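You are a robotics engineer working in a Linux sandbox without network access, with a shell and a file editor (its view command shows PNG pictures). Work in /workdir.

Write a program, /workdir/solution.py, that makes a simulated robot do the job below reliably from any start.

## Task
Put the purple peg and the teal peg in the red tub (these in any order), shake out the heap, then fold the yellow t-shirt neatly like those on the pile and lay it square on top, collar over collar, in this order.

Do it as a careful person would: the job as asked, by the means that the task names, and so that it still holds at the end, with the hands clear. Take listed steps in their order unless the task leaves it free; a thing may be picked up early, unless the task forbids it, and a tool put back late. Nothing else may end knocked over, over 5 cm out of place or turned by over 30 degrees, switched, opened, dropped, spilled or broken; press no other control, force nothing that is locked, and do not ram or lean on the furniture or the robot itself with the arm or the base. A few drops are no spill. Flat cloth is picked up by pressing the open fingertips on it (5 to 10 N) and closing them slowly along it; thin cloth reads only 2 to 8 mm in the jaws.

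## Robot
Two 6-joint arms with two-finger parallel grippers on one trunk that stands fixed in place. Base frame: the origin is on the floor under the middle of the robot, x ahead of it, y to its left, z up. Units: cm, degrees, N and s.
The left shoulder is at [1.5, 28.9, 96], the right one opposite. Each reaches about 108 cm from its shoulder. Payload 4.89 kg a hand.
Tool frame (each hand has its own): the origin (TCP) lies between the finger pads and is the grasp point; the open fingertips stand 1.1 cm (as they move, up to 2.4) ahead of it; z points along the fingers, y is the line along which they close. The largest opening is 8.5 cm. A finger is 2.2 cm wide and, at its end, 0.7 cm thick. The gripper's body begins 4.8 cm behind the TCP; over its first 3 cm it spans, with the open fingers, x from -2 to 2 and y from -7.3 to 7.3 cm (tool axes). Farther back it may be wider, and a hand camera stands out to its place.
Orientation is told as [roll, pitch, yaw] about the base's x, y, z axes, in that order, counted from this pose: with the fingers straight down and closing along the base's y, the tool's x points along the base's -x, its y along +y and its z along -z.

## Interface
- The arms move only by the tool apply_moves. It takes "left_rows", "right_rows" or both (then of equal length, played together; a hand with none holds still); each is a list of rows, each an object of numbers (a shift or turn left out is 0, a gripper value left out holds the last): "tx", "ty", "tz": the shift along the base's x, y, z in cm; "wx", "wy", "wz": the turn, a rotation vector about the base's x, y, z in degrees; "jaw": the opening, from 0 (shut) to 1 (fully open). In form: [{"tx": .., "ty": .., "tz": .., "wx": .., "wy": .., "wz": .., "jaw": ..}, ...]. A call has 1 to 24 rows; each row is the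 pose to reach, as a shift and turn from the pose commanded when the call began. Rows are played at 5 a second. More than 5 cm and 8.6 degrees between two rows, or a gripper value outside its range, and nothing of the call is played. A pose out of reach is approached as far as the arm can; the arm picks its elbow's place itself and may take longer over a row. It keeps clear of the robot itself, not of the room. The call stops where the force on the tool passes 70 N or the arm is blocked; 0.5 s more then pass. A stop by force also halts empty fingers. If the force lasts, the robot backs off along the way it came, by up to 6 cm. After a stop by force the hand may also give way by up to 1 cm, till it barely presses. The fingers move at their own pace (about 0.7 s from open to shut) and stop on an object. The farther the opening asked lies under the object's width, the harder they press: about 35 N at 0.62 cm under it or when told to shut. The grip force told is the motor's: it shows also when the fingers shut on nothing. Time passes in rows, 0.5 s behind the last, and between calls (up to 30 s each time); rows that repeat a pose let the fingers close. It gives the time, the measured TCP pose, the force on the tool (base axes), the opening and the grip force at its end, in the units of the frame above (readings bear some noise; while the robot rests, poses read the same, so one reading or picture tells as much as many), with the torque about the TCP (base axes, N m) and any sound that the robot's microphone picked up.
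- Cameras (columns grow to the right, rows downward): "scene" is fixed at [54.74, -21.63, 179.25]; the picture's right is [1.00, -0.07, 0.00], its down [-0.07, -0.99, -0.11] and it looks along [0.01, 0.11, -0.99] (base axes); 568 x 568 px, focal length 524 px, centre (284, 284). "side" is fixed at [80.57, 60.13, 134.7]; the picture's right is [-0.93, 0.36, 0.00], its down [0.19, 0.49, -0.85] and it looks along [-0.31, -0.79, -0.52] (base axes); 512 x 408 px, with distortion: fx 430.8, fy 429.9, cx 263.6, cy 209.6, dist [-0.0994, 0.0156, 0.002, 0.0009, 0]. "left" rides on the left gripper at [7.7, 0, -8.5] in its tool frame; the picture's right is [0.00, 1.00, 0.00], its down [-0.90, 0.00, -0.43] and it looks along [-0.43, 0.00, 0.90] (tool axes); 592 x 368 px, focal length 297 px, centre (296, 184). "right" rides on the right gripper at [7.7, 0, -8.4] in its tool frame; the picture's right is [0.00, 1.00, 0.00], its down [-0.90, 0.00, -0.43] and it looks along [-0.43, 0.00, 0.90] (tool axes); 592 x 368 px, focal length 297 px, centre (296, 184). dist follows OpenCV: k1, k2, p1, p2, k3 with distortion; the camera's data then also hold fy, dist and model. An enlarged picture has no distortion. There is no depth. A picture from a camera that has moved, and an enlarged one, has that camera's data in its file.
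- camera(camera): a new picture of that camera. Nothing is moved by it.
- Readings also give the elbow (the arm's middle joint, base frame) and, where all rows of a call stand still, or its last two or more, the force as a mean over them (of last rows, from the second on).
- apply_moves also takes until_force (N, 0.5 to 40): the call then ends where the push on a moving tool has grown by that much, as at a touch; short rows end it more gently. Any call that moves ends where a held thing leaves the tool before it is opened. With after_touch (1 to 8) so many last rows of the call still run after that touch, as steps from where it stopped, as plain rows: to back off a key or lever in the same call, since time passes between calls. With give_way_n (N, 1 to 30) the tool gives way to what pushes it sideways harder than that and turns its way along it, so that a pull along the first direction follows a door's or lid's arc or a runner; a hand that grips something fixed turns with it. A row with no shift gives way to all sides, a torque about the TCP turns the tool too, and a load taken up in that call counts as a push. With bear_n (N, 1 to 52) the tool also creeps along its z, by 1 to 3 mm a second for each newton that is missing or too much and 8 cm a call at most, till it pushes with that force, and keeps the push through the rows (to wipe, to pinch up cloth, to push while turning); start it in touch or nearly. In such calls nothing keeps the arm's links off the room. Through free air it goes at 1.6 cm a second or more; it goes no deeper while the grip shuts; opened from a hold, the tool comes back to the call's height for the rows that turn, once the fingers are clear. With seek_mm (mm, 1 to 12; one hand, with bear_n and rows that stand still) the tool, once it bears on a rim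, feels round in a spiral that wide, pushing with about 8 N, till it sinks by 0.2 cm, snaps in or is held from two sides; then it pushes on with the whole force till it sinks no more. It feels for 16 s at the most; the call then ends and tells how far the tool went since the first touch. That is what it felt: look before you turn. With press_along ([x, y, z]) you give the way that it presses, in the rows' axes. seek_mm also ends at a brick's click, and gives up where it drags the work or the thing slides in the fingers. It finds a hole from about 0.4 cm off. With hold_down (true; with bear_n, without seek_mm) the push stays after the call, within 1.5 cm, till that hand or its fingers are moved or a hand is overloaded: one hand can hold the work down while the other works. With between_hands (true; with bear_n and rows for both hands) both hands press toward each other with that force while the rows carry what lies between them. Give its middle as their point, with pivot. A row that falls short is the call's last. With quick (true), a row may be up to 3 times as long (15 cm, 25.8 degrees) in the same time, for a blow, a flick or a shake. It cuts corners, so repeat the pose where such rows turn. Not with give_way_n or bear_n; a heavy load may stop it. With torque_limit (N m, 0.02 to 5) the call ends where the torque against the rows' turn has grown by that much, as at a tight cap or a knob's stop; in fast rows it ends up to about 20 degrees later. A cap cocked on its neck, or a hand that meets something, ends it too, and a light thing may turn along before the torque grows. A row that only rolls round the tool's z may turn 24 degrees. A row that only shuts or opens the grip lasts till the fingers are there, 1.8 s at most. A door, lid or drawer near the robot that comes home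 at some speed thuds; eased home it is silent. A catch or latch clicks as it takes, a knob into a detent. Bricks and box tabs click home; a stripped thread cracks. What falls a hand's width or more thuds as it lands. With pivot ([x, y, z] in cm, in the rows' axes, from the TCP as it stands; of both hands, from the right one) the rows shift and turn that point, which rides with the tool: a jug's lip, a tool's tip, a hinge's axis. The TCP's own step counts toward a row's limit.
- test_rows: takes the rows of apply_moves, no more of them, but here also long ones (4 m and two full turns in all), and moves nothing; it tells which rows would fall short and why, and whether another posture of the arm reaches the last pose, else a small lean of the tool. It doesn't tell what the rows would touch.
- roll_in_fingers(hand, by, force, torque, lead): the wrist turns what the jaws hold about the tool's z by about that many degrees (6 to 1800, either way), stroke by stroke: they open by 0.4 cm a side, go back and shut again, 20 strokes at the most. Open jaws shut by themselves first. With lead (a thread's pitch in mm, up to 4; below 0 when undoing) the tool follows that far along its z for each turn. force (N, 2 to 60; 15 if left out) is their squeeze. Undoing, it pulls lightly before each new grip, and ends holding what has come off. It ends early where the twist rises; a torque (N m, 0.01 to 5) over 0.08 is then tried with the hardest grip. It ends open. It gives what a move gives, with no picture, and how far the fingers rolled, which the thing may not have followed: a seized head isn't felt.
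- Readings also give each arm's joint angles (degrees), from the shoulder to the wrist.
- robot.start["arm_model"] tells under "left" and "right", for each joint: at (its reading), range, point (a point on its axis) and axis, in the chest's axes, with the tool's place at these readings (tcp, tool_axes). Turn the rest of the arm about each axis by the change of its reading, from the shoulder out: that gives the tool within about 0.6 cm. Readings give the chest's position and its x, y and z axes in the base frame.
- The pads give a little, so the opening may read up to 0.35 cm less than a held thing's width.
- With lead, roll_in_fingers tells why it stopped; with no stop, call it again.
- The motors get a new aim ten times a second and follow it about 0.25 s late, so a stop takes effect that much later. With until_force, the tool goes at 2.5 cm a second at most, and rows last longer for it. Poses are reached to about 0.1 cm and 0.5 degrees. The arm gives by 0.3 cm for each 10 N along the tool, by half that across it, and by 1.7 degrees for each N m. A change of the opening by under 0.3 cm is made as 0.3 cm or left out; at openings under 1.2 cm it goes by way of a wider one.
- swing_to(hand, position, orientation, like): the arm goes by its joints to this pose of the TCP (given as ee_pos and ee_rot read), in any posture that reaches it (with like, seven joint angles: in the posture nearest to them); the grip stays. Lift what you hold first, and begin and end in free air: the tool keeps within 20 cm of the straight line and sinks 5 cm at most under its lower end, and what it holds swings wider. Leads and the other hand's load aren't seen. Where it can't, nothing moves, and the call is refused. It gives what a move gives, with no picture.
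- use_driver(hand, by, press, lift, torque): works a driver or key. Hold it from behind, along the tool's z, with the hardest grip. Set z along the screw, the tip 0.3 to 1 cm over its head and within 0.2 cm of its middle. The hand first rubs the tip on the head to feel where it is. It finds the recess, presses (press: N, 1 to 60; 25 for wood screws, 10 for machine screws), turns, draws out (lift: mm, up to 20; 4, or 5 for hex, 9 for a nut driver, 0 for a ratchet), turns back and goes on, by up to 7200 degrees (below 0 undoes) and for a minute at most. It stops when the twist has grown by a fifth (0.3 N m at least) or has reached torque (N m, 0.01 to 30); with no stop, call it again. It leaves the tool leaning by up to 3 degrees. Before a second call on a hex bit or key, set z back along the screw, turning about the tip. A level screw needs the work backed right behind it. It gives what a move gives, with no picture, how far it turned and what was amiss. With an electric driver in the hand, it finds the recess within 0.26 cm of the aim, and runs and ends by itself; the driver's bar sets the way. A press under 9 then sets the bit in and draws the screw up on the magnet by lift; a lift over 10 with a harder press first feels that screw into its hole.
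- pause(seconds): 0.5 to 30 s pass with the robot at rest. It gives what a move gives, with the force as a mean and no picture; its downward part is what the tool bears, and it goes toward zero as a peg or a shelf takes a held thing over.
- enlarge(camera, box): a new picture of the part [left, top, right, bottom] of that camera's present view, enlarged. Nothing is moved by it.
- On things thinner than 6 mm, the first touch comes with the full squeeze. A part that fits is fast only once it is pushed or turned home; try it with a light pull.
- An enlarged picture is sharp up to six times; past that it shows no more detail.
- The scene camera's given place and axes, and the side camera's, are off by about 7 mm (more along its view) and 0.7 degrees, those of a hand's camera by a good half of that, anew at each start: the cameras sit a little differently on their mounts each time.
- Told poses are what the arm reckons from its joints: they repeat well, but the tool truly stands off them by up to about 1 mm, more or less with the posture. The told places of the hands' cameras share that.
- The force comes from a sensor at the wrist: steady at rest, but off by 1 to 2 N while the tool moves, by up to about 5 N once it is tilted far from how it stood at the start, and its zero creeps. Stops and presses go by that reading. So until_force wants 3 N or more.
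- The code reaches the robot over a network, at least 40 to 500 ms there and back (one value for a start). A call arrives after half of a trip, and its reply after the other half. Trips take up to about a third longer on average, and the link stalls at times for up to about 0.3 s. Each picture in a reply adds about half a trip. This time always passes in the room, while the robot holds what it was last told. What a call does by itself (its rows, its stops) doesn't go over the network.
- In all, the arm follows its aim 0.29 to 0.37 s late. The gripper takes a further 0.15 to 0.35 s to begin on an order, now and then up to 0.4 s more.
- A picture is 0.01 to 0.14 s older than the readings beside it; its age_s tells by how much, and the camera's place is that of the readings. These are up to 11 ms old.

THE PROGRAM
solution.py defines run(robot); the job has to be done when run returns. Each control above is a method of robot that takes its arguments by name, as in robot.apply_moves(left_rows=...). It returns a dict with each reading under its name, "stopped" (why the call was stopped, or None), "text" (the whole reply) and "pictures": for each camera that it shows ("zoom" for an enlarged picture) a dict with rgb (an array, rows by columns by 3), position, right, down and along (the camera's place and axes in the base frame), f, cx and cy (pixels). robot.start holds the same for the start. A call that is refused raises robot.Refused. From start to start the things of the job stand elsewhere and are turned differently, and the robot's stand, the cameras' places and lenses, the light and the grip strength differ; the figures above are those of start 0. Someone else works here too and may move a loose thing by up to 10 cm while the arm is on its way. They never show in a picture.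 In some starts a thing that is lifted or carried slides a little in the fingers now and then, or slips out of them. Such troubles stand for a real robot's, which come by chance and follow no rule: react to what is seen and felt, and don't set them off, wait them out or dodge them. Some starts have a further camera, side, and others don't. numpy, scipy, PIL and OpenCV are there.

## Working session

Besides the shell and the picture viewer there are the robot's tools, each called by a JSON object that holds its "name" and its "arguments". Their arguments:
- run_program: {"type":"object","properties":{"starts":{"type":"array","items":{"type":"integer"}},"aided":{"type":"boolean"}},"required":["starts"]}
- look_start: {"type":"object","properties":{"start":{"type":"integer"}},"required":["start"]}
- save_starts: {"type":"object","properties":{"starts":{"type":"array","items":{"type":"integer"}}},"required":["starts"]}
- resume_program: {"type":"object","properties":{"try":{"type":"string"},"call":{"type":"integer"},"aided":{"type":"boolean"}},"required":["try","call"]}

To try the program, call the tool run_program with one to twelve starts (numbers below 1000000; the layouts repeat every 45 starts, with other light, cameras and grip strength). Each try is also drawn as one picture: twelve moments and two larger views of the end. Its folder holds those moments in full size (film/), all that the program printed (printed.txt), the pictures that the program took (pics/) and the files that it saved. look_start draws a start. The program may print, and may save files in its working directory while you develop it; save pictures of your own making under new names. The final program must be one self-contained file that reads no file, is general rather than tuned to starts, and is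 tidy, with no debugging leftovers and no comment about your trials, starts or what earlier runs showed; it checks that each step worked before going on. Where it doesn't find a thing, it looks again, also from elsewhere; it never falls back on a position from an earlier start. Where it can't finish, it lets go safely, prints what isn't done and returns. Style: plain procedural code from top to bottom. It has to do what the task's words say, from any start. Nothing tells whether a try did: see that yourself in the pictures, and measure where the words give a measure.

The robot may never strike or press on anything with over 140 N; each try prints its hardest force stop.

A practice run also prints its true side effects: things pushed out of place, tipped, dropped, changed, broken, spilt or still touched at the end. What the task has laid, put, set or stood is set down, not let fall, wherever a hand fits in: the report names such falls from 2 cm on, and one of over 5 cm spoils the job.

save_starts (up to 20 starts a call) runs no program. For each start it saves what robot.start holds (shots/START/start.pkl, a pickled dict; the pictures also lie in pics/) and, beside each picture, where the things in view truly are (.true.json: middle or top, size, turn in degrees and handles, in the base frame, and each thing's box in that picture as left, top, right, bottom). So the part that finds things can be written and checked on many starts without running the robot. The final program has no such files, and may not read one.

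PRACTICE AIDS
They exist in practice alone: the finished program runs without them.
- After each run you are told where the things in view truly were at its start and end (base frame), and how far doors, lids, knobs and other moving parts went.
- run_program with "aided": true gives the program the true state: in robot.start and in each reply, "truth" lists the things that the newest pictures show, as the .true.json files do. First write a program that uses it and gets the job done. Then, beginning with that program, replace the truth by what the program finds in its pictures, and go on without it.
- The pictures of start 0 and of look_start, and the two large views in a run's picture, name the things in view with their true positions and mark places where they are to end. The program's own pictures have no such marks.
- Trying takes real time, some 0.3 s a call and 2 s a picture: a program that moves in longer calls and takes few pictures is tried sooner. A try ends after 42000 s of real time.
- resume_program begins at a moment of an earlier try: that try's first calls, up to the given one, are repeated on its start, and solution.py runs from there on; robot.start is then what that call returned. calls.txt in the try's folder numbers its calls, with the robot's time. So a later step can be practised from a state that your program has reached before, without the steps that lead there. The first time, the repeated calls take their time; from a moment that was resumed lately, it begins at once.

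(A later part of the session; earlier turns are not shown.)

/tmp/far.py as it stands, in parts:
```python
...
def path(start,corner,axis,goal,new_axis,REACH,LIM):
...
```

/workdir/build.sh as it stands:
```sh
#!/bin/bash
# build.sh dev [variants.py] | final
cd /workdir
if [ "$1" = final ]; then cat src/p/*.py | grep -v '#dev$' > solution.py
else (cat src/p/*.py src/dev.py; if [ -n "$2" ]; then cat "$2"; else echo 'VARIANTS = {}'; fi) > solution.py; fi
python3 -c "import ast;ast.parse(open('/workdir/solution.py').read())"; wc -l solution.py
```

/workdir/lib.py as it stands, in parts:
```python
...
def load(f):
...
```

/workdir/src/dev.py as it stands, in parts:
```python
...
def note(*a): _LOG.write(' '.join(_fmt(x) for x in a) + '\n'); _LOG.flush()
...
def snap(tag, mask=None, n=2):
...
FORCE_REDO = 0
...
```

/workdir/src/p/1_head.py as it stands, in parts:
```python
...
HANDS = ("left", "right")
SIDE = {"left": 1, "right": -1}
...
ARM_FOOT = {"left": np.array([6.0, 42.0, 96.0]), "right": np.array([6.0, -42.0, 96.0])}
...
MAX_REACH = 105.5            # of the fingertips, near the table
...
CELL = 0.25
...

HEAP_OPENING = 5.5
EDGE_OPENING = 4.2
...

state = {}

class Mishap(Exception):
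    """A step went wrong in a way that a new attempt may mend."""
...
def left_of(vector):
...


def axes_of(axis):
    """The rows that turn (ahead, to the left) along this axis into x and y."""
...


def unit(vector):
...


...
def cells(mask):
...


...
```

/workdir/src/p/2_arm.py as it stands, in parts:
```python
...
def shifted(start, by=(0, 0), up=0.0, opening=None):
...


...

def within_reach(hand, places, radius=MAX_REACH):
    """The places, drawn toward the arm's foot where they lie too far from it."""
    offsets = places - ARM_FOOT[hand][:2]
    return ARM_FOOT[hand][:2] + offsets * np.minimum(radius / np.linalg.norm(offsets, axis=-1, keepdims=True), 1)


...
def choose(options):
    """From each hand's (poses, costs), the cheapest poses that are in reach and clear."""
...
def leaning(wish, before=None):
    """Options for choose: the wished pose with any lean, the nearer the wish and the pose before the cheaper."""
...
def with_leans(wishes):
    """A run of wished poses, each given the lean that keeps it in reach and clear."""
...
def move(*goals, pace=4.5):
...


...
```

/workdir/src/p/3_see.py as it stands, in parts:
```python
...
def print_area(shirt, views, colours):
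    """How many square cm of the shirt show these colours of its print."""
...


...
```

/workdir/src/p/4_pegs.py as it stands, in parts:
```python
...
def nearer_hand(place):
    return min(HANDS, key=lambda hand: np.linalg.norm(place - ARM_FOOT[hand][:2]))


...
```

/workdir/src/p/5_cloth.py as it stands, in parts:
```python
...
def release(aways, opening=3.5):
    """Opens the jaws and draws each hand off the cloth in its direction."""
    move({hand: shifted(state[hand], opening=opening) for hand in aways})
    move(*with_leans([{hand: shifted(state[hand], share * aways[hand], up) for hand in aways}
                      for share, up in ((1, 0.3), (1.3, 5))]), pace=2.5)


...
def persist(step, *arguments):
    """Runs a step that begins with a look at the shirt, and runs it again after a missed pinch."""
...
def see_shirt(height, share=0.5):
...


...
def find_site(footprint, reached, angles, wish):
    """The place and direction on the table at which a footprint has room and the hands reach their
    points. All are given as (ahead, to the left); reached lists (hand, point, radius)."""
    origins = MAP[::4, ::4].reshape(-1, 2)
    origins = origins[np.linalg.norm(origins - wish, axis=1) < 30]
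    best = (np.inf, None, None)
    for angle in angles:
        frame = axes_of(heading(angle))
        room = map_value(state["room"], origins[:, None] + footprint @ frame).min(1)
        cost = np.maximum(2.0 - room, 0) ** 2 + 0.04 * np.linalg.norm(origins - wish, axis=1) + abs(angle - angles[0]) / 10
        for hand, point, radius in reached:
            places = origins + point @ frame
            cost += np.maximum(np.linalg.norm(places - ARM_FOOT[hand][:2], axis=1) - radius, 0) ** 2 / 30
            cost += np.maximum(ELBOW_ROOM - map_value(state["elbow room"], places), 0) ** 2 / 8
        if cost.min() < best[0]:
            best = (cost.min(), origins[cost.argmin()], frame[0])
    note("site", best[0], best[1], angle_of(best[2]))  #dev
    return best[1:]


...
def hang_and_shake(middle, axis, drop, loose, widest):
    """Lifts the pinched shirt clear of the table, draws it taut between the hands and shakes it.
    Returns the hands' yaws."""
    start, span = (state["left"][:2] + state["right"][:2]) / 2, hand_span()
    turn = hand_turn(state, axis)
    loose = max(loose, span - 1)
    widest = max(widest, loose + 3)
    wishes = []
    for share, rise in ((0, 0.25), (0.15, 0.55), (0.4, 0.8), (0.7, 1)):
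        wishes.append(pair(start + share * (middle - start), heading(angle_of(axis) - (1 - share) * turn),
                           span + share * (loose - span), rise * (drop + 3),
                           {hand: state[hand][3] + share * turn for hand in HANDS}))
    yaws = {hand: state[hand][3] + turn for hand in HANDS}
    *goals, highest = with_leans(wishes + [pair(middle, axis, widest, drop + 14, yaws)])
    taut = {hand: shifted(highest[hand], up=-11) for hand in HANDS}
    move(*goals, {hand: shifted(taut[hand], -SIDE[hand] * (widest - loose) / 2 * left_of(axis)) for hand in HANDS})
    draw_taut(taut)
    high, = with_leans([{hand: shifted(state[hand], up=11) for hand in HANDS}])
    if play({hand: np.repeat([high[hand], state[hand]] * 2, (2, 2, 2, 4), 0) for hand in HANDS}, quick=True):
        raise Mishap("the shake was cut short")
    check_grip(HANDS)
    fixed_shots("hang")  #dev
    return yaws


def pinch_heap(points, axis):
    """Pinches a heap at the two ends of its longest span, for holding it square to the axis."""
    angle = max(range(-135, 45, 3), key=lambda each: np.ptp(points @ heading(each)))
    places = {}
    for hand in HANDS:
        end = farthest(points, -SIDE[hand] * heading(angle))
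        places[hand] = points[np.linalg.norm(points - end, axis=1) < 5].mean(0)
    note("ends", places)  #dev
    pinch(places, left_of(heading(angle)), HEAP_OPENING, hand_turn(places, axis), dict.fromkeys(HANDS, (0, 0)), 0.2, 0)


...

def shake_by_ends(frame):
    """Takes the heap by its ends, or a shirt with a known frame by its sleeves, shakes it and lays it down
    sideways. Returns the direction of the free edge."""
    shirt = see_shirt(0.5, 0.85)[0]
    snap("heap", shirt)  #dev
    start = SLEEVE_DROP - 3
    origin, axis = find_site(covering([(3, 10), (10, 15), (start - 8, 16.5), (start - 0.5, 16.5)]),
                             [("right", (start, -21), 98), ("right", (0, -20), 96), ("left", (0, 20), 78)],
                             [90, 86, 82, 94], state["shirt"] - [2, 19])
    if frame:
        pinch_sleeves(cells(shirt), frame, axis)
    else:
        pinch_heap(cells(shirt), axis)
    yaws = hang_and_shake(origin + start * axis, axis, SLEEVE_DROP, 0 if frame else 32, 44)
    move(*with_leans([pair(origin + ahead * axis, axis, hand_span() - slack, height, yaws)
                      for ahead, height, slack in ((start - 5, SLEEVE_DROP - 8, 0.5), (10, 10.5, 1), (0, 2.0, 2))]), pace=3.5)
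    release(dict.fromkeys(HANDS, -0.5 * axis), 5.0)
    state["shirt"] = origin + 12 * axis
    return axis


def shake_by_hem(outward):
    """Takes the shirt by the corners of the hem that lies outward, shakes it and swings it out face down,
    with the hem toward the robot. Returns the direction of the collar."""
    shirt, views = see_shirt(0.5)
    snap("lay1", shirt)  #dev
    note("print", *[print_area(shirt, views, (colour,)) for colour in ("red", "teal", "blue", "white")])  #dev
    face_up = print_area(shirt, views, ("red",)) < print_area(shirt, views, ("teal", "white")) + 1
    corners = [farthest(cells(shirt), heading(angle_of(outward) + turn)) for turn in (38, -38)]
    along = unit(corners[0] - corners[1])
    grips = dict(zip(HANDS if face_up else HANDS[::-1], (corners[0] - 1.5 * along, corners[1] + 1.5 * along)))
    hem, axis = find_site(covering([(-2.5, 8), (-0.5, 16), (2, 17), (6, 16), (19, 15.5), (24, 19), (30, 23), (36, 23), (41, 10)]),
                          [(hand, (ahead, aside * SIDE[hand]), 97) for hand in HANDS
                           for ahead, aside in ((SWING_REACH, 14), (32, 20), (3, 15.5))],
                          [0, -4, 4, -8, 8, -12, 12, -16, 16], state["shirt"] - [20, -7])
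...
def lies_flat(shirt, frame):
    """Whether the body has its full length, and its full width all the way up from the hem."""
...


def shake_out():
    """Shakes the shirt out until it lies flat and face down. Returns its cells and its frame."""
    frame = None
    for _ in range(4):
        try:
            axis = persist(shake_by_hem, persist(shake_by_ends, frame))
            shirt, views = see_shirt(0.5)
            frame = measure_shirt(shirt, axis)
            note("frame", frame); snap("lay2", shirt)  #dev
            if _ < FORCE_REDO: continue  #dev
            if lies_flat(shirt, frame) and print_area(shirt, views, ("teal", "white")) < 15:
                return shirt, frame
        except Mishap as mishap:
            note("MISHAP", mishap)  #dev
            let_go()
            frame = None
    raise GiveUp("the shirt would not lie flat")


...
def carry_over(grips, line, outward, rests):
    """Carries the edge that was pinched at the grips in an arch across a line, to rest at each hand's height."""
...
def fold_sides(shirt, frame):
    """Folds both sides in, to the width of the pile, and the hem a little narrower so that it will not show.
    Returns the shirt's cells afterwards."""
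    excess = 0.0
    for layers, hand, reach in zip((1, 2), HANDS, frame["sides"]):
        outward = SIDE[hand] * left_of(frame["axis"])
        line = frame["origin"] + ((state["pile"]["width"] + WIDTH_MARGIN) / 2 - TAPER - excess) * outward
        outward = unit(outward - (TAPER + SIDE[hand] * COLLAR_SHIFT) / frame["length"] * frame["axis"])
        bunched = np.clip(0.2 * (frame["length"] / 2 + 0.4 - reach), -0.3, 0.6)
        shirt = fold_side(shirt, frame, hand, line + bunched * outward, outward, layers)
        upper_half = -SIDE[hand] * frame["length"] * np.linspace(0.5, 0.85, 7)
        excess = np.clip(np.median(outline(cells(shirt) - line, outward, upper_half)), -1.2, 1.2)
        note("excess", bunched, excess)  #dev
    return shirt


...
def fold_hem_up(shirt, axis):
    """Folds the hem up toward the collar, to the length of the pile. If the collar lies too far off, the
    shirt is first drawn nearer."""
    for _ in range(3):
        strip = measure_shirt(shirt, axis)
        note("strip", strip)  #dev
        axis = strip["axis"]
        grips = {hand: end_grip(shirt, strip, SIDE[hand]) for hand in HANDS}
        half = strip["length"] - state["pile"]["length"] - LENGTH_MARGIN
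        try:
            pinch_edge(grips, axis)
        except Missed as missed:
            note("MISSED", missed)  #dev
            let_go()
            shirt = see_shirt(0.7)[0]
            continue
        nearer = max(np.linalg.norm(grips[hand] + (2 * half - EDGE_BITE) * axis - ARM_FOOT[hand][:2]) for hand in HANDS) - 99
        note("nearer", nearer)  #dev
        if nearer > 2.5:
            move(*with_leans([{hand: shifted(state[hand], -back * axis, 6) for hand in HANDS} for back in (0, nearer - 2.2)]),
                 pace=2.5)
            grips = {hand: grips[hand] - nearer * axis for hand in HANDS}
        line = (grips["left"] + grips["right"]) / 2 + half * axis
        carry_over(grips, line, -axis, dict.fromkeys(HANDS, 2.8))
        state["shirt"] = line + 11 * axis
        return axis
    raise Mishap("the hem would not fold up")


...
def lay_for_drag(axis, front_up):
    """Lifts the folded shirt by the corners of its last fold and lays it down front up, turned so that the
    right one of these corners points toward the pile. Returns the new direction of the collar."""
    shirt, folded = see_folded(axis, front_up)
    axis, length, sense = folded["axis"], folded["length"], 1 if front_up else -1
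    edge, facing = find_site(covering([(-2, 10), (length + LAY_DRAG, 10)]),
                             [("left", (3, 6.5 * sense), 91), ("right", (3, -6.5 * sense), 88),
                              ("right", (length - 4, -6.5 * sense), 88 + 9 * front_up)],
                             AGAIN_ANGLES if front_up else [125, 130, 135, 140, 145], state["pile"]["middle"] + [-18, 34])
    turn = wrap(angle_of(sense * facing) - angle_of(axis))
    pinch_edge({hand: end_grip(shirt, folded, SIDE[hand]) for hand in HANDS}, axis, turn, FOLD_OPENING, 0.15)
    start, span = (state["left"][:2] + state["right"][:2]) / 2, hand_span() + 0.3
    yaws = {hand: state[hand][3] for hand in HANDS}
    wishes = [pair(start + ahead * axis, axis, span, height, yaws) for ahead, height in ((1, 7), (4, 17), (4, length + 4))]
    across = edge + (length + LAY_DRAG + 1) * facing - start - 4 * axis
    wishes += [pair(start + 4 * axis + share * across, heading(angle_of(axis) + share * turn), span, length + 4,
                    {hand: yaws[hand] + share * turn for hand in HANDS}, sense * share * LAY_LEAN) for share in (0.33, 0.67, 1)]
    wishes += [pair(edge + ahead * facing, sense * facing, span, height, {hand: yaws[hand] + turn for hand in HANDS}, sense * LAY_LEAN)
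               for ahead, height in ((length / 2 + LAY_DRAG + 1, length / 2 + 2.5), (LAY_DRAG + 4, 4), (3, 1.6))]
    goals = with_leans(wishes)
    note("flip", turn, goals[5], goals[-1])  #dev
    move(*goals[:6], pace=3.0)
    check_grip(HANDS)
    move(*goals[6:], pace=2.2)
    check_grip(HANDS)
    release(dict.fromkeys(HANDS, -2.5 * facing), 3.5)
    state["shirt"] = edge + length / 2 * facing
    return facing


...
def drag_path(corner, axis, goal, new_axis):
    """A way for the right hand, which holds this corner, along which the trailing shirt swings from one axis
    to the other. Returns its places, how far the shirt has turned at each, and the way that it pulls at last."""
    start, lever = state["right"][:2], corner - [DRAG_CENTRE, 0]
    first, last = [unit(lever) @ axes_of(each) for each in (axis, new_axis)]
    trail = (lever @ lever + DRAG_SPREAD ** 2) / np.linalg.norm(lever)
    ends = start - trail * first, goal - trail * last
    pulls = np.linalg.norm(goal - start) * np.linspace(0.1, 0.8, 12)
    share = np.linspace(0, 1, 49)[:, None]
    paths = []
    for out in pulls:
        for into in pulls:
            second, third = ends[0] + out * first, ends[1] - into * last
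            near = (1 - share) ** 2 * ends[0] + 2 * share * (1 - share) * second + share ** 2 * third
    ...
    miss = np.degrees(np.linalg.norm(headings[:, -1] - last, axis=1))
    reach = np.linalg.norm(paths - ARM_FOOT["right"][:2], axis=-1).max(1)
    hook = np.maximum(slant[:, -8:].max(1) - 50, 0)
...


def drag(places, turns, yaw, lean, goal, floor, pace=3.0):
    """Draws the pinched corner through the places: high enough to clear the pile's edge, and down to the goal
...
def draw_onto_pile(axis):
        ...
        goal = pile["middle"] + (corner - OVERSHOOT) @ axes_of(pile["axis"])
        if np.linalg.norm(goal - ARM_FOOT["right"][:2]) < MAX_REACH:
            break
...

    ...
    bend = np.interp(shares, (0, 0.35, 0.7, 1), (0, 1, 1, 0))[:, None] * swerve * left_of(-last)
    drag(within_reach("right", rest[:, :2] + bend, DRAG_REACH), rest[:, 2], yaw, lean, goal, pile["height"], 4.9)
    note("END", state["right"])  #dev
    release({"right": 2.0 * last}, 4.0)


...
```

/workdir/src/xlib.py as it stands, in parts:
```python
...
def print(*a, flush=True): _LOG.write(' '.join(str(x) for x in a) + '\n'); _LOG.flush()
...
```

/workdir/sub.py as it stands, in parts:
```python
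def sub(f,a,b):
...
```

View /workdir/pics/m.png

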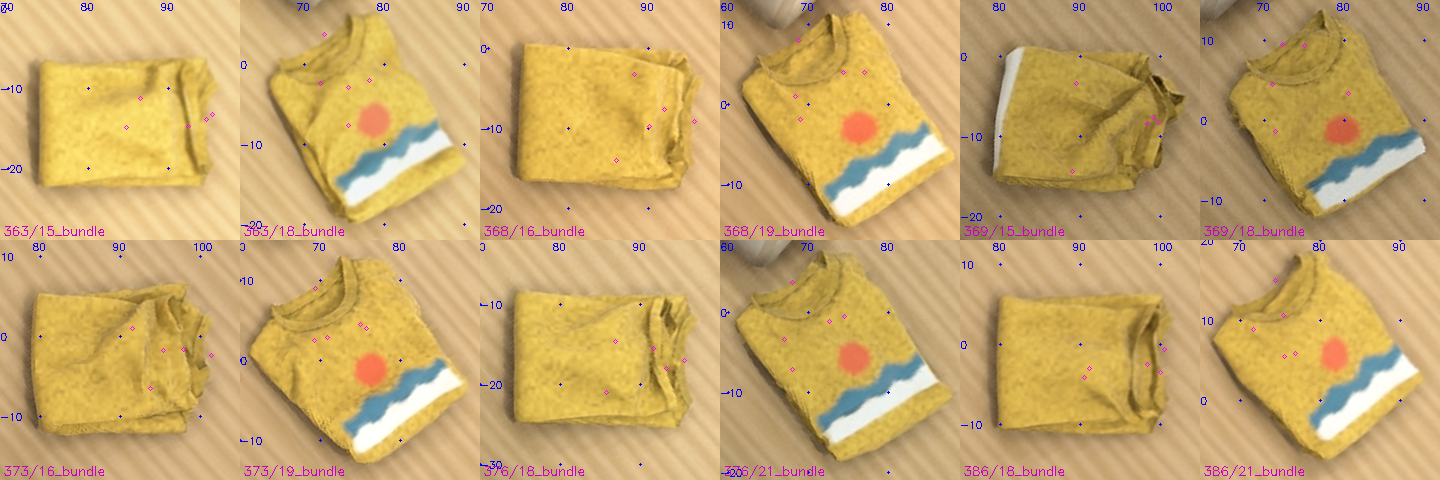

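```bash
cd /workdir; cat /tmp/cal3.py; python3 /tmp/cal3.py 018; python3 /tmp/cal3.py 017; grep -h -e '^inset' -e '^drag ' -e '^DRAG' -e '^END' -e '^path' runs/018_start{385,386,363,389}/log.txt | cut -c1-250
```

```text
import re,glob,sys,pickle,numpy as np
exec(open('/workdir/lib.py').read())
np.set_printoptions(precision=2,suppress=True,linewidth=200)
def arr(s): return np.array([float(x) for x in s.split()])
rows=[]
for run in sys.argv[1].split(','):
 for dn in sorted(glob.glob(f'/workdir/runs/{run}_start*')):
  n=dn.split('start')[-1]
  LL=open(dn+'/log.txt').read(); parts=LL.split('TRUTH laid'); fs=sorted(glob.glob(dn+'/*_laid.pkl'))
  if not fs: continue
  setup(run,n)
  for k,f in enumerate(fs):
    L=parts[k]+'TRUTH laid'+parts[k+1].split('\n')[0]
    pf=[g for g in sorted(glob.glob(dn+'/*_pile.pkl')) if g<f][-1]
    b=pickle.load(open(pf,'rb'))['truth']['folded blue t-shirt']
    c,ax=np.array(b['centre'][:2]),heading(b['yaw']+90); R=axes_of(ax)
    B=re.findall(r'\nbundle \{origin:\[(.*?)\] axis:<(.*?)> width:(\S+) length:(\S+) middle:\[(.*?)\]',L)[-1]
    TB=re.findall(r'TRUTH bundle \{centre:\[(.*?)\].*?neck:\[(.*?)\]',L)[-1]
    TL=re.findall(r'TRUTH laid \{centre:\[(.*?)\].*?neck:\[(.*?)\]',L)[-1]
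    TD=re.findall(r'TRUTH drag \{centre:\[(.*?)\].*?neck:\[(.*?)\]',L)[-1]
    D=re.findall(r'\ndrag \[(.*?)\] \[(.*?)\] held \[(.*?)\] stop \[(.*?)\] (\S+) (\S+) (\S+)',L)[-1]
    E=re.findall(r'DRAG \[(.*?)\] error (\S+) miss (\S+) swerve (\S+)',L)[-1]
    END=arr(re.findall(r'\nEND \[(.*?)\]',L)[-1])
    bax=float(B[1]); held=arr(D[2])[:2]; goal=END[:2]; stop=arr(D[3])
    Rb=axes_of(heading(bax)); c0,n0=[Rb@(arr(t)[:2]-held) for t in TB]; c1,n1=[R@(arr(t)[:2]-goal) for t in TL]
    cd,nd=[axes_of(heading(bax+float(D[4])))@(arr(t)[:2]-stop) for t in TD]
    y=(angle_of(c1)-angle_of(c0)+angle_of(n1)-angle_of(n0))/2; et=(angle_of(cd)-angle_of(c0)+angle_of(nd)-angle_of(n0))/2
    d,ps=load(f); m=find_folded(ps,d['pile']['height']+1.2); P=(cells(m)-c)@R.T; lo,hi=np.percentile(P,(1,99),0); la=measure_shirt(m,ax)
    b1=d['truth']['folded blue t-shirt']; sh=R@(np.array(b1['centre'][:2])-c)
    e,miss,sw=[float(x) for x in E[1:]]; ang=wrap(angle_of(la['axis'])-angle_of(ax)); mid=(lo+hi)/2; tc=R@(arr(TL[0])[:2]-c)
    print(run,n.ljust(3),k,'e %5.1f true e %5.1f'%(e,et),'sw %4.1f miss %4.1f'%(sw,miss),'pred %4.1f'%(e+miss+4.1*sw),'y %5.1f ang %5.1f'%(y,ang),'mid',mid,'size',hi-lo,'true c',tc,'bundle %.1f %.1f'%(float(B[3]),float(B[2])),'shove',sh,'lean',arr(E[0])[4:6],'goal',R@(goal-c))
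    rows.append([k,e,sw,miss,y,ang,*mid,et,np.hypot(*sh)])
rows=np.array(rows); np.save('/tmp/rows.npy',rows)
for sel,name in ((rows[:,0]==0,'first'),(rows[:,0]>=0,'all')):
  r=rows[sel]; X=np.c_[np.ones(len(r)),r[:,1:4]]
  for j,t in ((4,'y'),(5,'ang'),(6,'mid x'),(7,'mid y')):
    w=np.linalg.lstsq(X,r[:,j],rcond=None)[0]; print(name,t,'mean %.2f sd %.2f'%(r[:,j].mean(),r[:,j].std()),w,'res %.2f'%(r[:,j]-X@w).std())
018 363 0 e -20.1 true e -20.6 sw  1.7 miss  6.6 pred -6.4 y   3.3 ang   8.4 mid [-2.08  1.15] size [21.61 17.11] true c [-2.29  0.43] bundle 23.0 16.6 shove [-0.06 -0.08] lean [58.3  8.1] goal [-10.19  -6.2 ]
018 368 0 e  -5.1 true e  -9.3 sw -0.1 miss  1.2 pred -4.1 y  -5.2 ang  -0.3 mid [ 0.3  -0.38] size [22.09 17.51] true c [-0.64 -0.19] bundle 23.4 17.2 shove [-0.07 -0.07] lean [23.   8.7] goal [-9.21 -6.4 ]
018 369 0 e -18.1 true e -24.6 sw  3.2 miss  1.3 pred -3.5 y  -6.9 ang  -0.9 mid [ 1.65 -0.52] size [21.   18.37] true c [0.64 0.01] bundle 21.3 17.7 shove [0. 0.] lean [29.  11.1] goal [-7.98 -6.96]
018 371 0 e -12.7 true e -17.2 sw -1.5 miss 15.9 pred -3.0 y   2.5 ang   8.3 mid [-1.01 -0.26] size [22.09 19.14] true c [-1.14 -0.04] bundle 23.8 17.9 shove [-0.45 -0.79] lean [56.8 10.8] goal [-10.25  -7.14]
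018 373 0 e -12.4 true e -18.3 sw  1.8 miss  1.4 pred -3.9 y  -4.7 ang   0.3 mid [0.38 0.56] size [21.6  18.73] true c [0.12 0.16] bundle 22.8 18.8 shove [0. 0.] lean [24.5  4.6] goal [-9.27 -6.34]
018 376 0 e  -6.0 true e  -9.0 sw  0.2 miss  1.1 pred -4.0 y  -5.8 ang  -0.4 mid [ 0.63 -0.6 ] size [22.15 17.5 ] true c [ 0.28 -0.03] bundle 23.9 16.6 shove [0. 0.] lean [27.7  9.3] goal [-9.66 -6.15]
018 377 0 e  -0.6 true e  -5.6 sw -1.1 miss  1.0 pred -4.2 y  -8.0 ang   5.4 mid [ 0.93 -0.33] size [20.55 17.48] true c [ 0.21 -0.7 ] bundle 22.7 17.0 shove [0. 0.] lean [17.5  9.6] goal [-8.31 -6.11]
018 380 0 e -12.9 true e -15.2 sw  2.0 miss  1.1 pred -3.7 y  -4.8 ang   0.5 mid [ 1.48 -0.47] size [21.12 18.08] true c [1.   0.09] bundle 22.3 17.8 shove [-0.07 -0.07] lean [18.3  8.1] goal [-8.67 -7.26]
018 385 0 e -16.8 true e -17.3 sw  2.2 miss  3.2 pred -4.7 y   1.1 ang   7.5 mid [0.88 1.16] size [20.88 17.99] true c [-0.19  0.5 ] bundle 22.4 17.3 shove [0. 0.] lean [57.4  9.8] goal [-8.65 -6.56]
018 386 0 e -20.8 true e -20.0 sw  4.1 miss  0.8 pred -3.1 y   4.0 ang   9.3 mid [-0.43  1.7 ] size [20.62 18.48] true c [-0.1   1.48] bundle 21.9 17.8 shove [0. 0.] lean [43.2  8.3] goal [-9.01 -6.73]
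018 389 0 e -35.2 true e -47.5 sw  5.5 miss  4.6 pred -8.1 y  -0.2 ang   3.5 mid [-1.23  0.95] size [22.13 16.87] true c [-1.1   0.29] bundle 22.8 16.8 shove [0. 0.] lean [53.7  4.6] goal [-10.23  -3.04]
first y mean -2.23 sd 4.23 [-5.8   0.21  2.03  0.94] res 2.77
first ang mean 3.77 sd 3.89 [1.52 0.03 0.51 0.55] res 3.27
first mid x mean 0.14 sd 1.13 [2.39 0.36 1.44 0.21] res 0.69
first mid y mean 0.27 sd 0.81 [-0.5  -0.05  0.03 -0.01] res 0.62
all y mean -2.23 sd 4.23 [-5.8   0.21  2.03  0.94] res 2.77
all ang mean 3.77 sd 3.89 [1.52 0.03 0.51 0.55] res 3.27
all mid x mean 0.14 sd 1.13 [2.39 0.36 1.44 0.21] res 0.69
all mid y mean 0.27 sd 0.81 [-0.5  -0.05  0.03 -0.01] res 0.62
017 26  0 e -13.4 true e -16.1 sw  2.5 miss  3.0 pred  0.0 y  -5.5 ang  -4.1 mid [-1.51 -0.4 ] size [21.1  15.81] true c [-1.05 -0.37] bundle 24.4 15.4 shove [-4.58 -0.72] lean [46.5 11.3] goal [-10.94  -5.42]
017 26  1 e -16.7 true e -20.9 sw  3.7 miss  1.6 pred -0.0 y  -1.0 ang   2.7 mid [-1.09  1.48] size [21.93 17.28] true c [-1.36  1.02] bundle 23.3 17.2 shove [0. 0.] lean [33.4  7.8] goal [-10.51  -5.48]
017 27  0 e  -3.4 true e  -6.3 sw  0.6 miss  1.1 pred -0.0 y   1.8 ang   8.0 mid [-1.54  2.29] size [22.38 17.54] true c [-2.01  1.31] bundle 24.4 17.5 shove [0. 0.] lean [17.8  9.2] goal [-11.52  -5.88]
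017 27  1 e  -1.4 true e   2.3 sw  0.2 miss  0.7 pred -0.0 y   3.4 ang   5.3 mid [-0.81  2.08] size [21.01 19.59] true c [-0.73  1.34] bundle 21.4 18.1 shove [0. 0.] lean [18.6  7.3] goal [-9.66 -5.76]
017 28  0 e -14.9 true e -20.5 sw  3.4 miss  1.1 pred  0.0 y  -3.5 ang   1.4 mid [-0.82  0.69] size [22.61 19.2 ] true c [-1.86  0.5 ] bundle 23.8 19.0 shove [-0.21 -0.08] lean [38.4  7.8] goal [-10.88  -6.54]
017 28  1 e -10.4 true e -16.3 sw  2.3 miss  0.9 pred  0.0 y   0.4 ang   8.1 mid [-0.47  2.19] size [20.18 22.74] true c [-0.98  1.15] bundle 21.8 22.0 shove [0. 0.] lean [38.6  7.4] goal [-9.17 -7.49]
017 29  0 e -21.8 true e -24.3 sw  3.2 miss  8.7 pred -0.0 y   5.8 ang   9.5 mid [-0.89  1.18] size [21.89 18.75] true c [-0.93  1.67] bundle 22.7 17.2 shove [0. 0.] lean [44.2  9.1] goal [-10.64  -3.86]
017 29  1 e -12.0 true e -22.7 sw  1.3 miss  6.7 pred  0.0 y   0.1 ang   9.8 mid [-1.12  0.4 ] size [18.84 21.29] true c [-1.53  0.54] bundle 22.2 20.9 shove [0. 0.] lean [45.  13.2] goal [-10.43  -4.86]
017 315 0 e  -6.2 true e  -8.8 sw  1.3 miss  1.0 pred  0.0 y   0.2 ang   6.4 mid [-1.72  1.34] size [22.22 20.03] true c [-1.9  1.2] bundle 24.0 18.8 shove [-0.08 -0.06] lean [23.1  8.6] goal [-10.68  -6.92]
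017 315 1 e  -2.1 true e  -0.3 sw  0.4 miss  0.5 pred -0.0 y   0.8 ang   3.7 mid [-1.57  1.34] size [20.91 22.6 ] true c [-1.46  1.78] bundle 22.2 21.4 shove [0. 0.] lean [23.7  7. ] goal [-9.64 -7.64]
017 318 0 e  -8.3 true e  -9.4 sw -0.7 miss 11.0 pred -0.0 y   6.5 ang   9.3 mid [-1.77  1.39] size [22.97 17.21] true c [-3.07  0.87] bundle 23.7 15.2 shove [-0.06 -0.08] lean [47.2 10.2] goal [-10.6  -5.4]
017 318 1 e -17.2 true e -22.6 sw  2.1 miss  8.7 pred -0.0 y  -6.6 ang   4.3 mid [1.5  0.76] size [21.55 18.48] true c [1.76 1.57] bundle 23.1 17.6 shove [0. 0.] lean [48.4  7.9] goal [-8.93 -6.  ]
017 319 0 e -22.3 true e -27.4 sw  5.1 miss  1.6 pred  0.0 y  -1.5 ang   1.4 mid [-0.77  0.73] size [22.41 18.21] true c [-1.57  1.26] bundle 23.3 17.8 shove [-1.35 -0.43] lean [29.5  4.6] goal [-10.38  -6.62]
017 319 1 e  -6.5 true e  -8.2 sw  1.4 miss  0.8 pred  0.0 y  -3.7 ang   0.4 mid [-0.81  0.03] size [20.55 20.1 ] true c [-0.85  0.69] bundle 21.8 20.3 shove [-2.9  -1.51] lean [24.5  4.4] goal [-9.37 -7.6 ]
017 323 0 e  -7.8 true e -11.2 sw  1.7 miss  0.8 pred  0.0 y  -2.5 ang   2.7 mid [-1.35  1.03] size [19.97 17.66] true c [-1.72  1.26] bundle 21.8 18.2 shove [0. 0.] lean [23.2  8.2] goal [-10.14  -6.72]
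017 323 1 e  -1.9 true e  -2.6 sw  0.3 miss  0.6 pred  0.0 y  -4.3 ang   3.0 mid [-0.28  1.2 ] size [19.71 21.25] true c [-0.16  1.63] bundle 20.3 20.8 shove [0. 0.] lean [19.2  5.5] goal [-8.31 -7.07]
017 326 0 e -10.5 true e -12.8 sw -0.4 miss 12.2 pred  0.0 y  -1.7 ang   6.5 mid [-2.24 -0.08] size [22.53 18.36] true c [-2.98 -1.05] bundle 24.2 17.5 shove [-0.06 -0.08] lean [45.8 12.3] goal [-11.22  -6.43]
017 326 1 e  -6.4 true e -10.2 sw -1.6 miss 12.8 pred  0.0 y   3.0 ang   5.1 mid [-0.32  2.21] size [20.67 22.55] true c [-1.07  2.26] bundle 21.5 19.9 shove [-0.06 -0.08] lean [42.6 14.6] goal [-8.64 -6.95]
017 329 0 e -22.6 true e -19.9 sw  5.0 miss  2.2 pred  0.0 y   0.2 ang   2.3 mid [-1.75 -0.06] size [22.08 17.8 ] true c [-1.48  0.09] bundle 22.9 16.2 shove [-0.04 -0.09] lean [38.4  7.8] goal [-11.14  -6.03]
017 329 1 e -22.1 true e -21.8 sw  5.0 miss  1.8 pred -0.0 y  -2.1 ang   2.7 mid [-2.24  0.08] size [21.49 17.71] true c [-1.81  0.34] bundle 22.2 17.0 shove [0. 0.] lean [38.7  7. ] goal [-10.76  -6.41]
017 335 0 e  -4.6 true e  -7.5 sw  0.9 miss  0.8 pred  0.0 y  -5.9 ang   0.1 mid [-0.56  0.22] size [19.83 18.62] true c [-0.13  0.29] bundle 22.7 18.7 shove [-5.72 -2.32] lean [18.2  8.4] goal [-9.85 -6.85]
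017 335 1 e   0.9 true e   1.1 sw -0.4 miss  0.7 pred  0.0 y  -1.2 ang   6.5 mid [1.11 1.66] size [19.18 22.75] true c [-0.38  1.1 ] bundle 21.2 21.4 shove [0. 0.] lean [19.8  2.9] goal [-8.3 -7.4]
017 337 0 e -11.9 true e -16.4 sw  2.6 miss  1.1 pred -0.0 y  -5.6 ang   1.2 mid [ 0.56 -0.24] size [22.27 18.92] true c [-0.    0.22] bundle 22.8 18.1 shove [-0.49 -0.32] lean [24.3  0.3] goal [-9.86 -6.98]
017 337 1 e  -7.8 true e -15.5 sw  1.6 miss  1.2 pred -0.0 y  -3.6 ang   3.4 mid [0.75 0.87] size [20.94 21.73] true c [0.08 0.72] bundle 21.6 21.5 shove [0. 0.] lean [25.   0.7] goal [-8.55 -7.55]
first y mean -0.98 sd 3.97 [   -4.13  -425.5  -1744.02  -424.84] res 2.99
first ang mean 3.72 sd 4.01 [    2.75  -335.68 -1376.56  -335.17] res 3.01
first mid x mean -1.20 sd 0.72 [  -1.28 -124.8  -511.52 -124.85] res 0.51
first mid y mean 0.67 sd 0.78 [   1.1   -45.85 -188.1   -45.87] res 0.72
all y mean -1.11 sd 3.46 [  -1.67  -70.77 -290.39  -70.47] res 3.16
all ang mean 4.15 sd 3.37 [   3.98 -119.27 -489.47 -118.97] res 2.89
all mid x mean -0.82 sd 0.98 [  -0.54 -109.38 -448.51 -109.41] res 0.92
all mid y mean 0.93 sd 0.80 [  1.43 -21.58 -88.71 -21.62] res 0.71
inset 2.3
path miss 3.205 slant 39.41 39.41 reach 108.8
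drag [-7.8 -6. ] [107.1 -46.7] held [90.8  6.1 74.8 42.1 23.7 21.5  0. ] stop [114.4 -32.2] -49.7 -80.67 16.17
DRAG [114.4 -32.2  88.   -7.6  57.4   9.8   0. ] error -16.75 miss 3.206 swerve 2.164
END [107.1 -46.7  79.6 -38.6  25.   -0.6   0. ]
inset 2.3
path miss 0.8226 slant 36.26 13.79 reach 108.3
drag [-7.5 -6.2] [102.6 -48.5] held [89.8  3.3 74.7 38.1 25.2 19.8  0. ] stop [111.7 -33. ] -50.5 -82.04 17.93
DRAG [111.7 -33.   89.  -12.4  43.2   8.3   0. ] error -20.77 miss 0.8226 swerve 4.112
END [102.6 -48.5  79.6 -43.9  19.8  -2.5   0. ]
inset 2.3
path miss 6.576 slant 50.33 32.08 reach 108.8
drag [-8.3 -5.9] [103.7 -60.7] held [ 86.8 -11.5  74.8  27.8  28.3  14.9   0. ] stop [114.6 -49.3] -40.69 -74.22 15.77
DRAG [114.6 -49.3  89.  -12.9  58.3   8.1   0. ] error -20.11 miss 6.58 swerve 1.729
END [103.7 -60.7  79.6 -46.4  19.7  -3.3   0. ]
inset 5.3
path miss 4.589 slant 46.8 30.75 reach 108.8
drag [-8.6 -3. ] [109.4 -60.5] held [ 87.4 -18.1  74.6  32.5  27.   17.2   0. ] stop [114.7 -45.6] -22.7 -50.12 15.83
DRAG [114.7 -45.6  88.9   9.8  53.7   4.6   0. ] error -35.21 miss 4.59 swerve 5.5
END [109.4 -60.5  79.5 -17.6  38.9   6.6   0. ]
```

```bash
cd /workdir; for d in runs/018_start*; do echo -n "$(basename $d) "; grep -h '^path' $d/log.txt | head -1 | tr '\n' ' '; grep -h '^END' $d/log.txt | head -1 | cut -c1-20 | tr '\n' ' ';  grep -h '^pile felt' $d/log.txt | sed 's/.*axis:\(<[^>]*>\).*middle:\(\[[^]]*\]\).*/\1 \2/'; done; python3 - <<'EOF'
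import pickle,numpy as np
L=pickle.load(open('/workdir/layouts.pkl','rb')); print(len(L), list(L.keys()) if isinstance(L,dict) else '')
EOF
ls shots
```

```text
018_start363 path miss 6.576 slant 50.33 32.08 reach 108.8 END [103.7 -60.7  79 <36.8> [107.5 -50.2]
018_start364 <34.0> [ 99.8 -56.2]
018_start368 path miss 1.231 slant 33.59 25.35 reach 101.8 END [ 97.  -57.6  79 <47.8> [ 98.8 -46.2]
018_start369 path miss 1.311 slant 39 22.07 reach 106.5 END [ 97.5 -52.9  79 <38.4> [100.1 -42.3]
018_start371 path miss 15.83 slant 53.35 33.71 reach 108.8 END [105.8 -43.7  79 <37.2> [109.9 -32.8]
018_start373 path miss 1.416 slant 39.71 24.51 reach 105.5 END [ 96.  -53.7  79 <38.5> [ 99.1 -42.7]
018_start376 path miss 1.143 slant 32.65 22.2 reach 101.7 END [ 97.9 -63.2  79 <52.6> [ 99.5 -51.6]
018_start377 path miss 0.9849 slant 27.03 19.59 reach 97.58 END [ 98.2 -55.9  79 <58.1> [ 97.9 -45.2]
018_start380 path miss 1.101 slant 31.06 23 reach 98.7 END [ 95.6 -53.3  79 <49.6> [ 96.4 -42. ]
018_start385 path miss 3.205 slant 39.41 39.41 reach 108.8 END [107.1 -46.7  79 <48.2> [108.3 -35.8]
018_start386 path miss 0.8226 slant 36.26 13.79 reach 108.3 END [102.6 -48.5  79 <45.2> [104.  -37.8]
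018_start389 path miss 4.589 slant 46.8 30.75 reach 108.8 END [109.4 -60.5  79 <67.8> [110.1 -50.3]
20 [0, 1, 2, 3, 4, 5, 6, 7, 8, 9, 10, 11, 12, 13, 14, 15, 16, 17, 18, 19]
0
1
10
11
12
13
14
15
16
17
18
19
2
3
4
5
6
7
8
9
```

```bash
cd /workdir; cat > /tmp/e19.py <<'EOF'
import sys; sys.path.insert(0,'/workdir')
from sub import sub
F='5_cloth.py'
sub(F,'''    move(*with_leans([{hand: shifted(state[hand], share * aways[hand], up) for hand in aways}
                      for share, up in ((1, 0.3), (1.3, 5))]), pace=2.5)
''','''    wishes = [{hand: shifted(state[hand], share * aways[hand], up) for hand in aways} for share, up in ((1, 0.3), (1.3, 5))]
    for wish in wishes:
        for hand in wish:
            wish[hand][:2] = within_reach(hand, wish[hand][:2], max(reach_to(hand, state[hand][:2]), MAX_REACH))
    move(*with_leans(wishes), pace=2.5)
''')
sub('2_arm.py','''def within_reach(hand, places, radius=MAX_REACH):
    """The places, drawn toward the arm's foot where they lie too far from it."""
    offsets = places - ARM_FOOT[hand][:2]
    return ARM_FOOT[hand][:2] + offsets * np.minimum(radius / np.linalg.norm(offsets, axis=-1, keepdims=True), 1)
''','''def reach_to(hand, places):
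    return np.linalg.norm(places - ARM_FOOT[hand][:2], axis=-1)


def within_reach(hand, places, radius=MAX_REACH):
    """The places, drawn toward the arm's foot where they lie too far from it."""
    foot = ARM_FOOT[hand][:2]
    return foot + (places - foot) * np.minimum(radius / reach_to(hand, places), 1)[..., None]
''')
sub('4_pegs.py','np.linalg.norm(place - ARM_FOOT[hand][:2])','reach_to(hand, place)')
sub(F,'np.linalg.norm(places - ARM_FOOT[hand][:2], axis=1) - radius','reach_to(hand, places) - radius')
sub(F,'np.linalg.norm(grips[hand] + (2 * half - EDGE_BITE) * axis - ARM_FOOT[hand][:2])','reach_to(hand, grips[hand] + (2 * half - EDGE_BITE) * axis)')
sub(F,'np.linalg.norm(paths - ARM_FOOT["right"][:2], axis=-1).max(1)','reach_to("right", paths).max(1)')
sub(F,'np.linalg.norm(goal - ARM_FOOT["right"][:2]) < MAX_REACH','reach_to("right", goal) < MAX_REACH')
sub(F,'''    move(*goals, {hand: shifted(taut[hand], -SIDE[hand] * (widest - loose) / 2 * left_of(axis)) for hand in HANDS})
''','''    inward = (loose - widest) / 2 * left_of(axis)
    move(*goals, choose({hand: leaning(shifted(taut[hand], SIDE[hand] * inward)) for hand in HANDS}))
''')
sub(F,'np.linalg.norm(points - end, axis=1) < 5]','np.linalg.norm(points - end, axis=1) < 4]')
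sub(F,'''def shake_by_ends(frame):
    """Takes the heap by its ends, or a shirt with a known frame by its sleeves, shakes it and lays it down
    sideways. Returns the direction of the free edge."""''','''def shake_by_ends(frame, loose):
    """Takes the heap by its ends, or a shirt with a known frame by its sleeves, shakes it and lays it down
    sideways. The hands part by at least loose as they lift it. Returns the direction of the free edge."""''')
sub(F,'SLEEVE_DROP, 0 if frame else 32, 44)','SLEEVE_DROP, loose, 44)')
sub(F,'''def shake_by_hem(outward):
    """Takes the shirt by the corners of the hem that lies outward, shakes it and swings it out face down,
    with the hem toward the robot. Returns the direction of the collar."""
    shirt, views = see_shirt(0.5)
    snap("lay1", shirt)  #dev
''','''def shake_by_hem(outward, least_area):
    """Takes the shirt, if it covers this area, by the corners of the hem that lies outward, shakes it and
    swings it out face down, with the hem toward the robot. Returns the direction of the collar."""
    shirt, views = see_shirt(0.5)
    snap("lay1", shirt); note("area", len(cells(shirt)) * CELL ** 2, least_area)  #dev
    if len(cells(shirt)) * CELL ** 2 < least_area:
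        raise Mishap("the shirt is still wrapped up")
''')
sub(F,'''    frame = None
    for _ in range(4):
        try:
            axis = persist(shake_by_hem, persist(shake_by_ends, frame))
            shirt, views = see_shirt(0.5)
''','''    frame, folded_area = None, state["pile"]["area"]
    for attempt in range(8):
        try:
            outward = persist(shake_by_ends, frame, 24 if attempt else 32)
            if attempt < FORCE_WRAP: raise Mishap("forced")  #dev
            axis = persist(shake_by_hem, outward, 0 if attempt % 3 == 2 else 1.7 * folded_area)
            shirt, views = see_shirt(0.5)
''')
sub(F,'''            if _ < FORCE_REDO: continue  #dev
            if lies_flat(shirt, frame) and print_area(shirt, views, ("teal", "white")) < 15:
                return shirt, frame
''','''            if attempt < FORCE_REDO: continue  #dev
            if lies_flat(shirt, frame) and print_area(shirt, views, ("teal", "white")) < 15:
                return shirt, frame
            if frame["area"] < 2.8 * folded_area:
                frame = None
''')
sub(F,'''    for layers, hand, reach in zip((1, 2), HANDS, frame["sides"]):''','''    for layers, hand, reach, allowance in zip((1, 2), HANDS, frame["sides"], FOLD_ALLOWANCES):''')
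sub(F,'line + bunched * outward, outward, layers)','line + (allowance + bunched) * outward, outward, layers)')
sub(F,'carry_over(grips, line, -axis, dict.fromkeys(HANDS, 2.8))','carry_over(grips, line, -unit(2 * half * axis + HEM_SHIFT * left_of(axis)), dict.fromkeys(HANDS, 2.8))')
sub(F,'''    drag(within_reach("right", rest[:, :2] + bend, DRAG_REACH), rest[:, 2], yaw, lean, goal, pile["height"], 4.9)
''','''    cramped = np.interp(reach_to("right", places).max(), (MAX_REACH, DRAG_REACH), (0, 1))
    bend += cramped * (1 - shares)[:, None] * CRAMPED_SHIFT @ axes_of(pile["axis"])
    way = within_reach("right", rest[:, :2] + bend, DRAG_REACH)
    drag(way, rest[:, 2], yaw, lean, way[-1], pile["height"], 4.9)
''')
s=open('/workdir/src/p/1_head.py').read()
a=s.index('HEAP_OPENING = 5.5'); b=s.index('state = {}')
s=s[:a]+'''# Pinching cloth.
HEAP_OPENING = 5.5           # of the jaws, for a heap
EDGE_OPENING = 4.2           # for a flat edge
FOLD_OPENING = 5.0           # for the thick edge of a folded shirt
EDGE_CLEARANCE = 1.5         # how far outside a cloth's edge the outer finger comes down
EDGE_BITE = EDGE_OPENING - EDGE_CLEARANCE
EDGE_FOLLOW = 0.7            # the share of a finger's stroke by which the hand follows it inward

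# Shaking out.
SLEEVE_DROP = 28.0           # how far the shirt hangs down from its sleeves
HEM_DROP = 39.5              # and from its hem
SWING_REACH = 36.0           # how far past the hem's place the hands swing

# Folding.
FOLD_ARCH = 0.8              # the height of a carried edge's way, as a share of half its span
FOLD_LEAN = 12.0             # of the hands as they lay an edge down
WIDTH_MARGIN = -0.5          # what is added to the pile's width to space the folds, which spread
LENGTH_MARGIN = 0.8          # and to its length
TAPER = 1.5                  # how much farther in each side is folded at the hem than at the collar
FOLD_ALLOWANCES = (0.6, 0)   # how far the left and the right fold creep in past their lines
COLLAR_SHIFT = 1.8           # turning the shirt shears its layers; the folds are set off to the left
HEM_SHIFT = 1.0              # by this much at the collar and at the hem, so that they end up centred

# Turning the folded shirt front up.
LAY_DRAG = 3.0               # how far it is drawn along the table as it is laid down
LAY_LEAN = 15.0              # of the hands as they do so
FLIP_ANGLES = (125, 130, 135, 140, 145)  # directions for its collar then, the best first
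AGAIN_ANGLES = (76, 72, 68)              # the same when it is laid out a second time
OFF_ANGLES = (-25, -20, -15, -30, -35)   # and when it is drawn back off the pile

# Drawing it onto the pile.
CORNER_PITCH = 32.0          # the lean of the hand as it pinches the corner
DRAG_PITCH = 16.0            # and as it draws
DRAG_REACH = 108.8           # of the fingertips, above the pile
DRAG_LIFT = 10.5             # how high over the pile the corner is carried
DRAG_DESCENT = 1.6           # the slope at which it comes down
DRAG_CENTRE = 2.5            # how far toward the collar from the shirt's middle its friction acts
DRAG_SPREAD = 8.0            # the mean distance of the friction from there
LOOK_DISTANCE = 17.0         # how far before the goal the trailing shirt is looked at
HEADING_AIM = -3.5           # the trailing error at which it ends straight
TURN_PER_SWERVE = 3.9        # degrees that it turns for each cm by which the way is bent
OVERSHOOT = np.array([1.6, 0.1])       # how far the shirt lags behind the hand: ahead, to the left
CRAMPED_SHIFT = np.array([1.3, -0.9])  # recentres a shirt that the arm's reach leaves a little turned

# Judging the stack.
PILE_ROUNDING = 0.7          # how far the pile's edges bulge beyond its top
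COLLAR_STAND = 1.4           # how far a collar stands out beyond the shoulders
TOLERANCE = 2.5              # how far an edge may lie off the pile's
PLAIN_MISFIT = 3.2           # from here on the shirt is laid once more

'''+s[b:]
open('/workdir/src/p/1_head.py','w').write(s)
sub(F,'AGAIN_ANGLES if front_up else [125, 130, 135, 140, 145]','AGAIN_ANGLES if front_up else FLIP_ANGLES')
EOF
python3 /tmp/e19.py; echo 'FORCE_WRAP = 0' >> src/dev.py; ./build.sh dev; ./mockall.sh
```

```text
1474 solution.py
start 0 sim 236 cpu 5.9 stage 8 {}
start 1 sim 239 cpu 6.3 stage 8 {}
start 2 sim 239 cpu 6.0 stage 8 {}
start 3 sim 240 cpu 6.0 stage 8 {('pinch', 1): [0.0, 1.3, 0.0]}
start 4 sim 247 cpu 5.9 stage 8 {}
start 5 sim 235 cpu 5.6 stage 8 {('pinch', 3): [0.0, 2.0, 0.0]}
start 6 sim 236 cpu 5.6 stage 8 {}
start 7 sim 240 cpu 5.8 stage 8 {}
start 8 sim 241 cpu 5.7 stage 8 {}
start 9 sim 242 cpu 6.1 stage 8 {}
start 10 sim 239 cpu 6.3 stage 8 {}
start 11 sim 242 cpu 6.1 stage 8 {}
start 12 sim 240 cpu 6.1 stage 8 {}
start 13 sim 237 cpu 6.1 stage 8 {}
start 14 sim 236 cpu 5.7 stage 8 {}
start 15 sim 243 cpu 5.8 stage 8 {('feel', 0): [0.0, 0.0, 1.2]}
start 16 sim 245 cpu 5.9 stage 8 {}
start 17 sim 238 cpu 5.7 stage 8 {}
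start 18 sim 242 cpu 5.8 stage 8 {}
start 19 sim 240 cpu 6.0 stage 8 {}
```

```bash
cd /workdir; echo "VARIANTS = {n: dict(FORCE_WRAP=1) for n in (412, 417)}" > src/v19.py; ./build.sh dev src/v19.py; cp -r src/p bak/p_019; V="{'FORCE_WRAP':0}" python3 mock.py 409; df -h /workdir | tail -1
```

```text
1474 solution.py
start 409 sim 247 cpu 6.1 stage 8 {}
/dev/vda        252G  5.1G   77G   7% /
```

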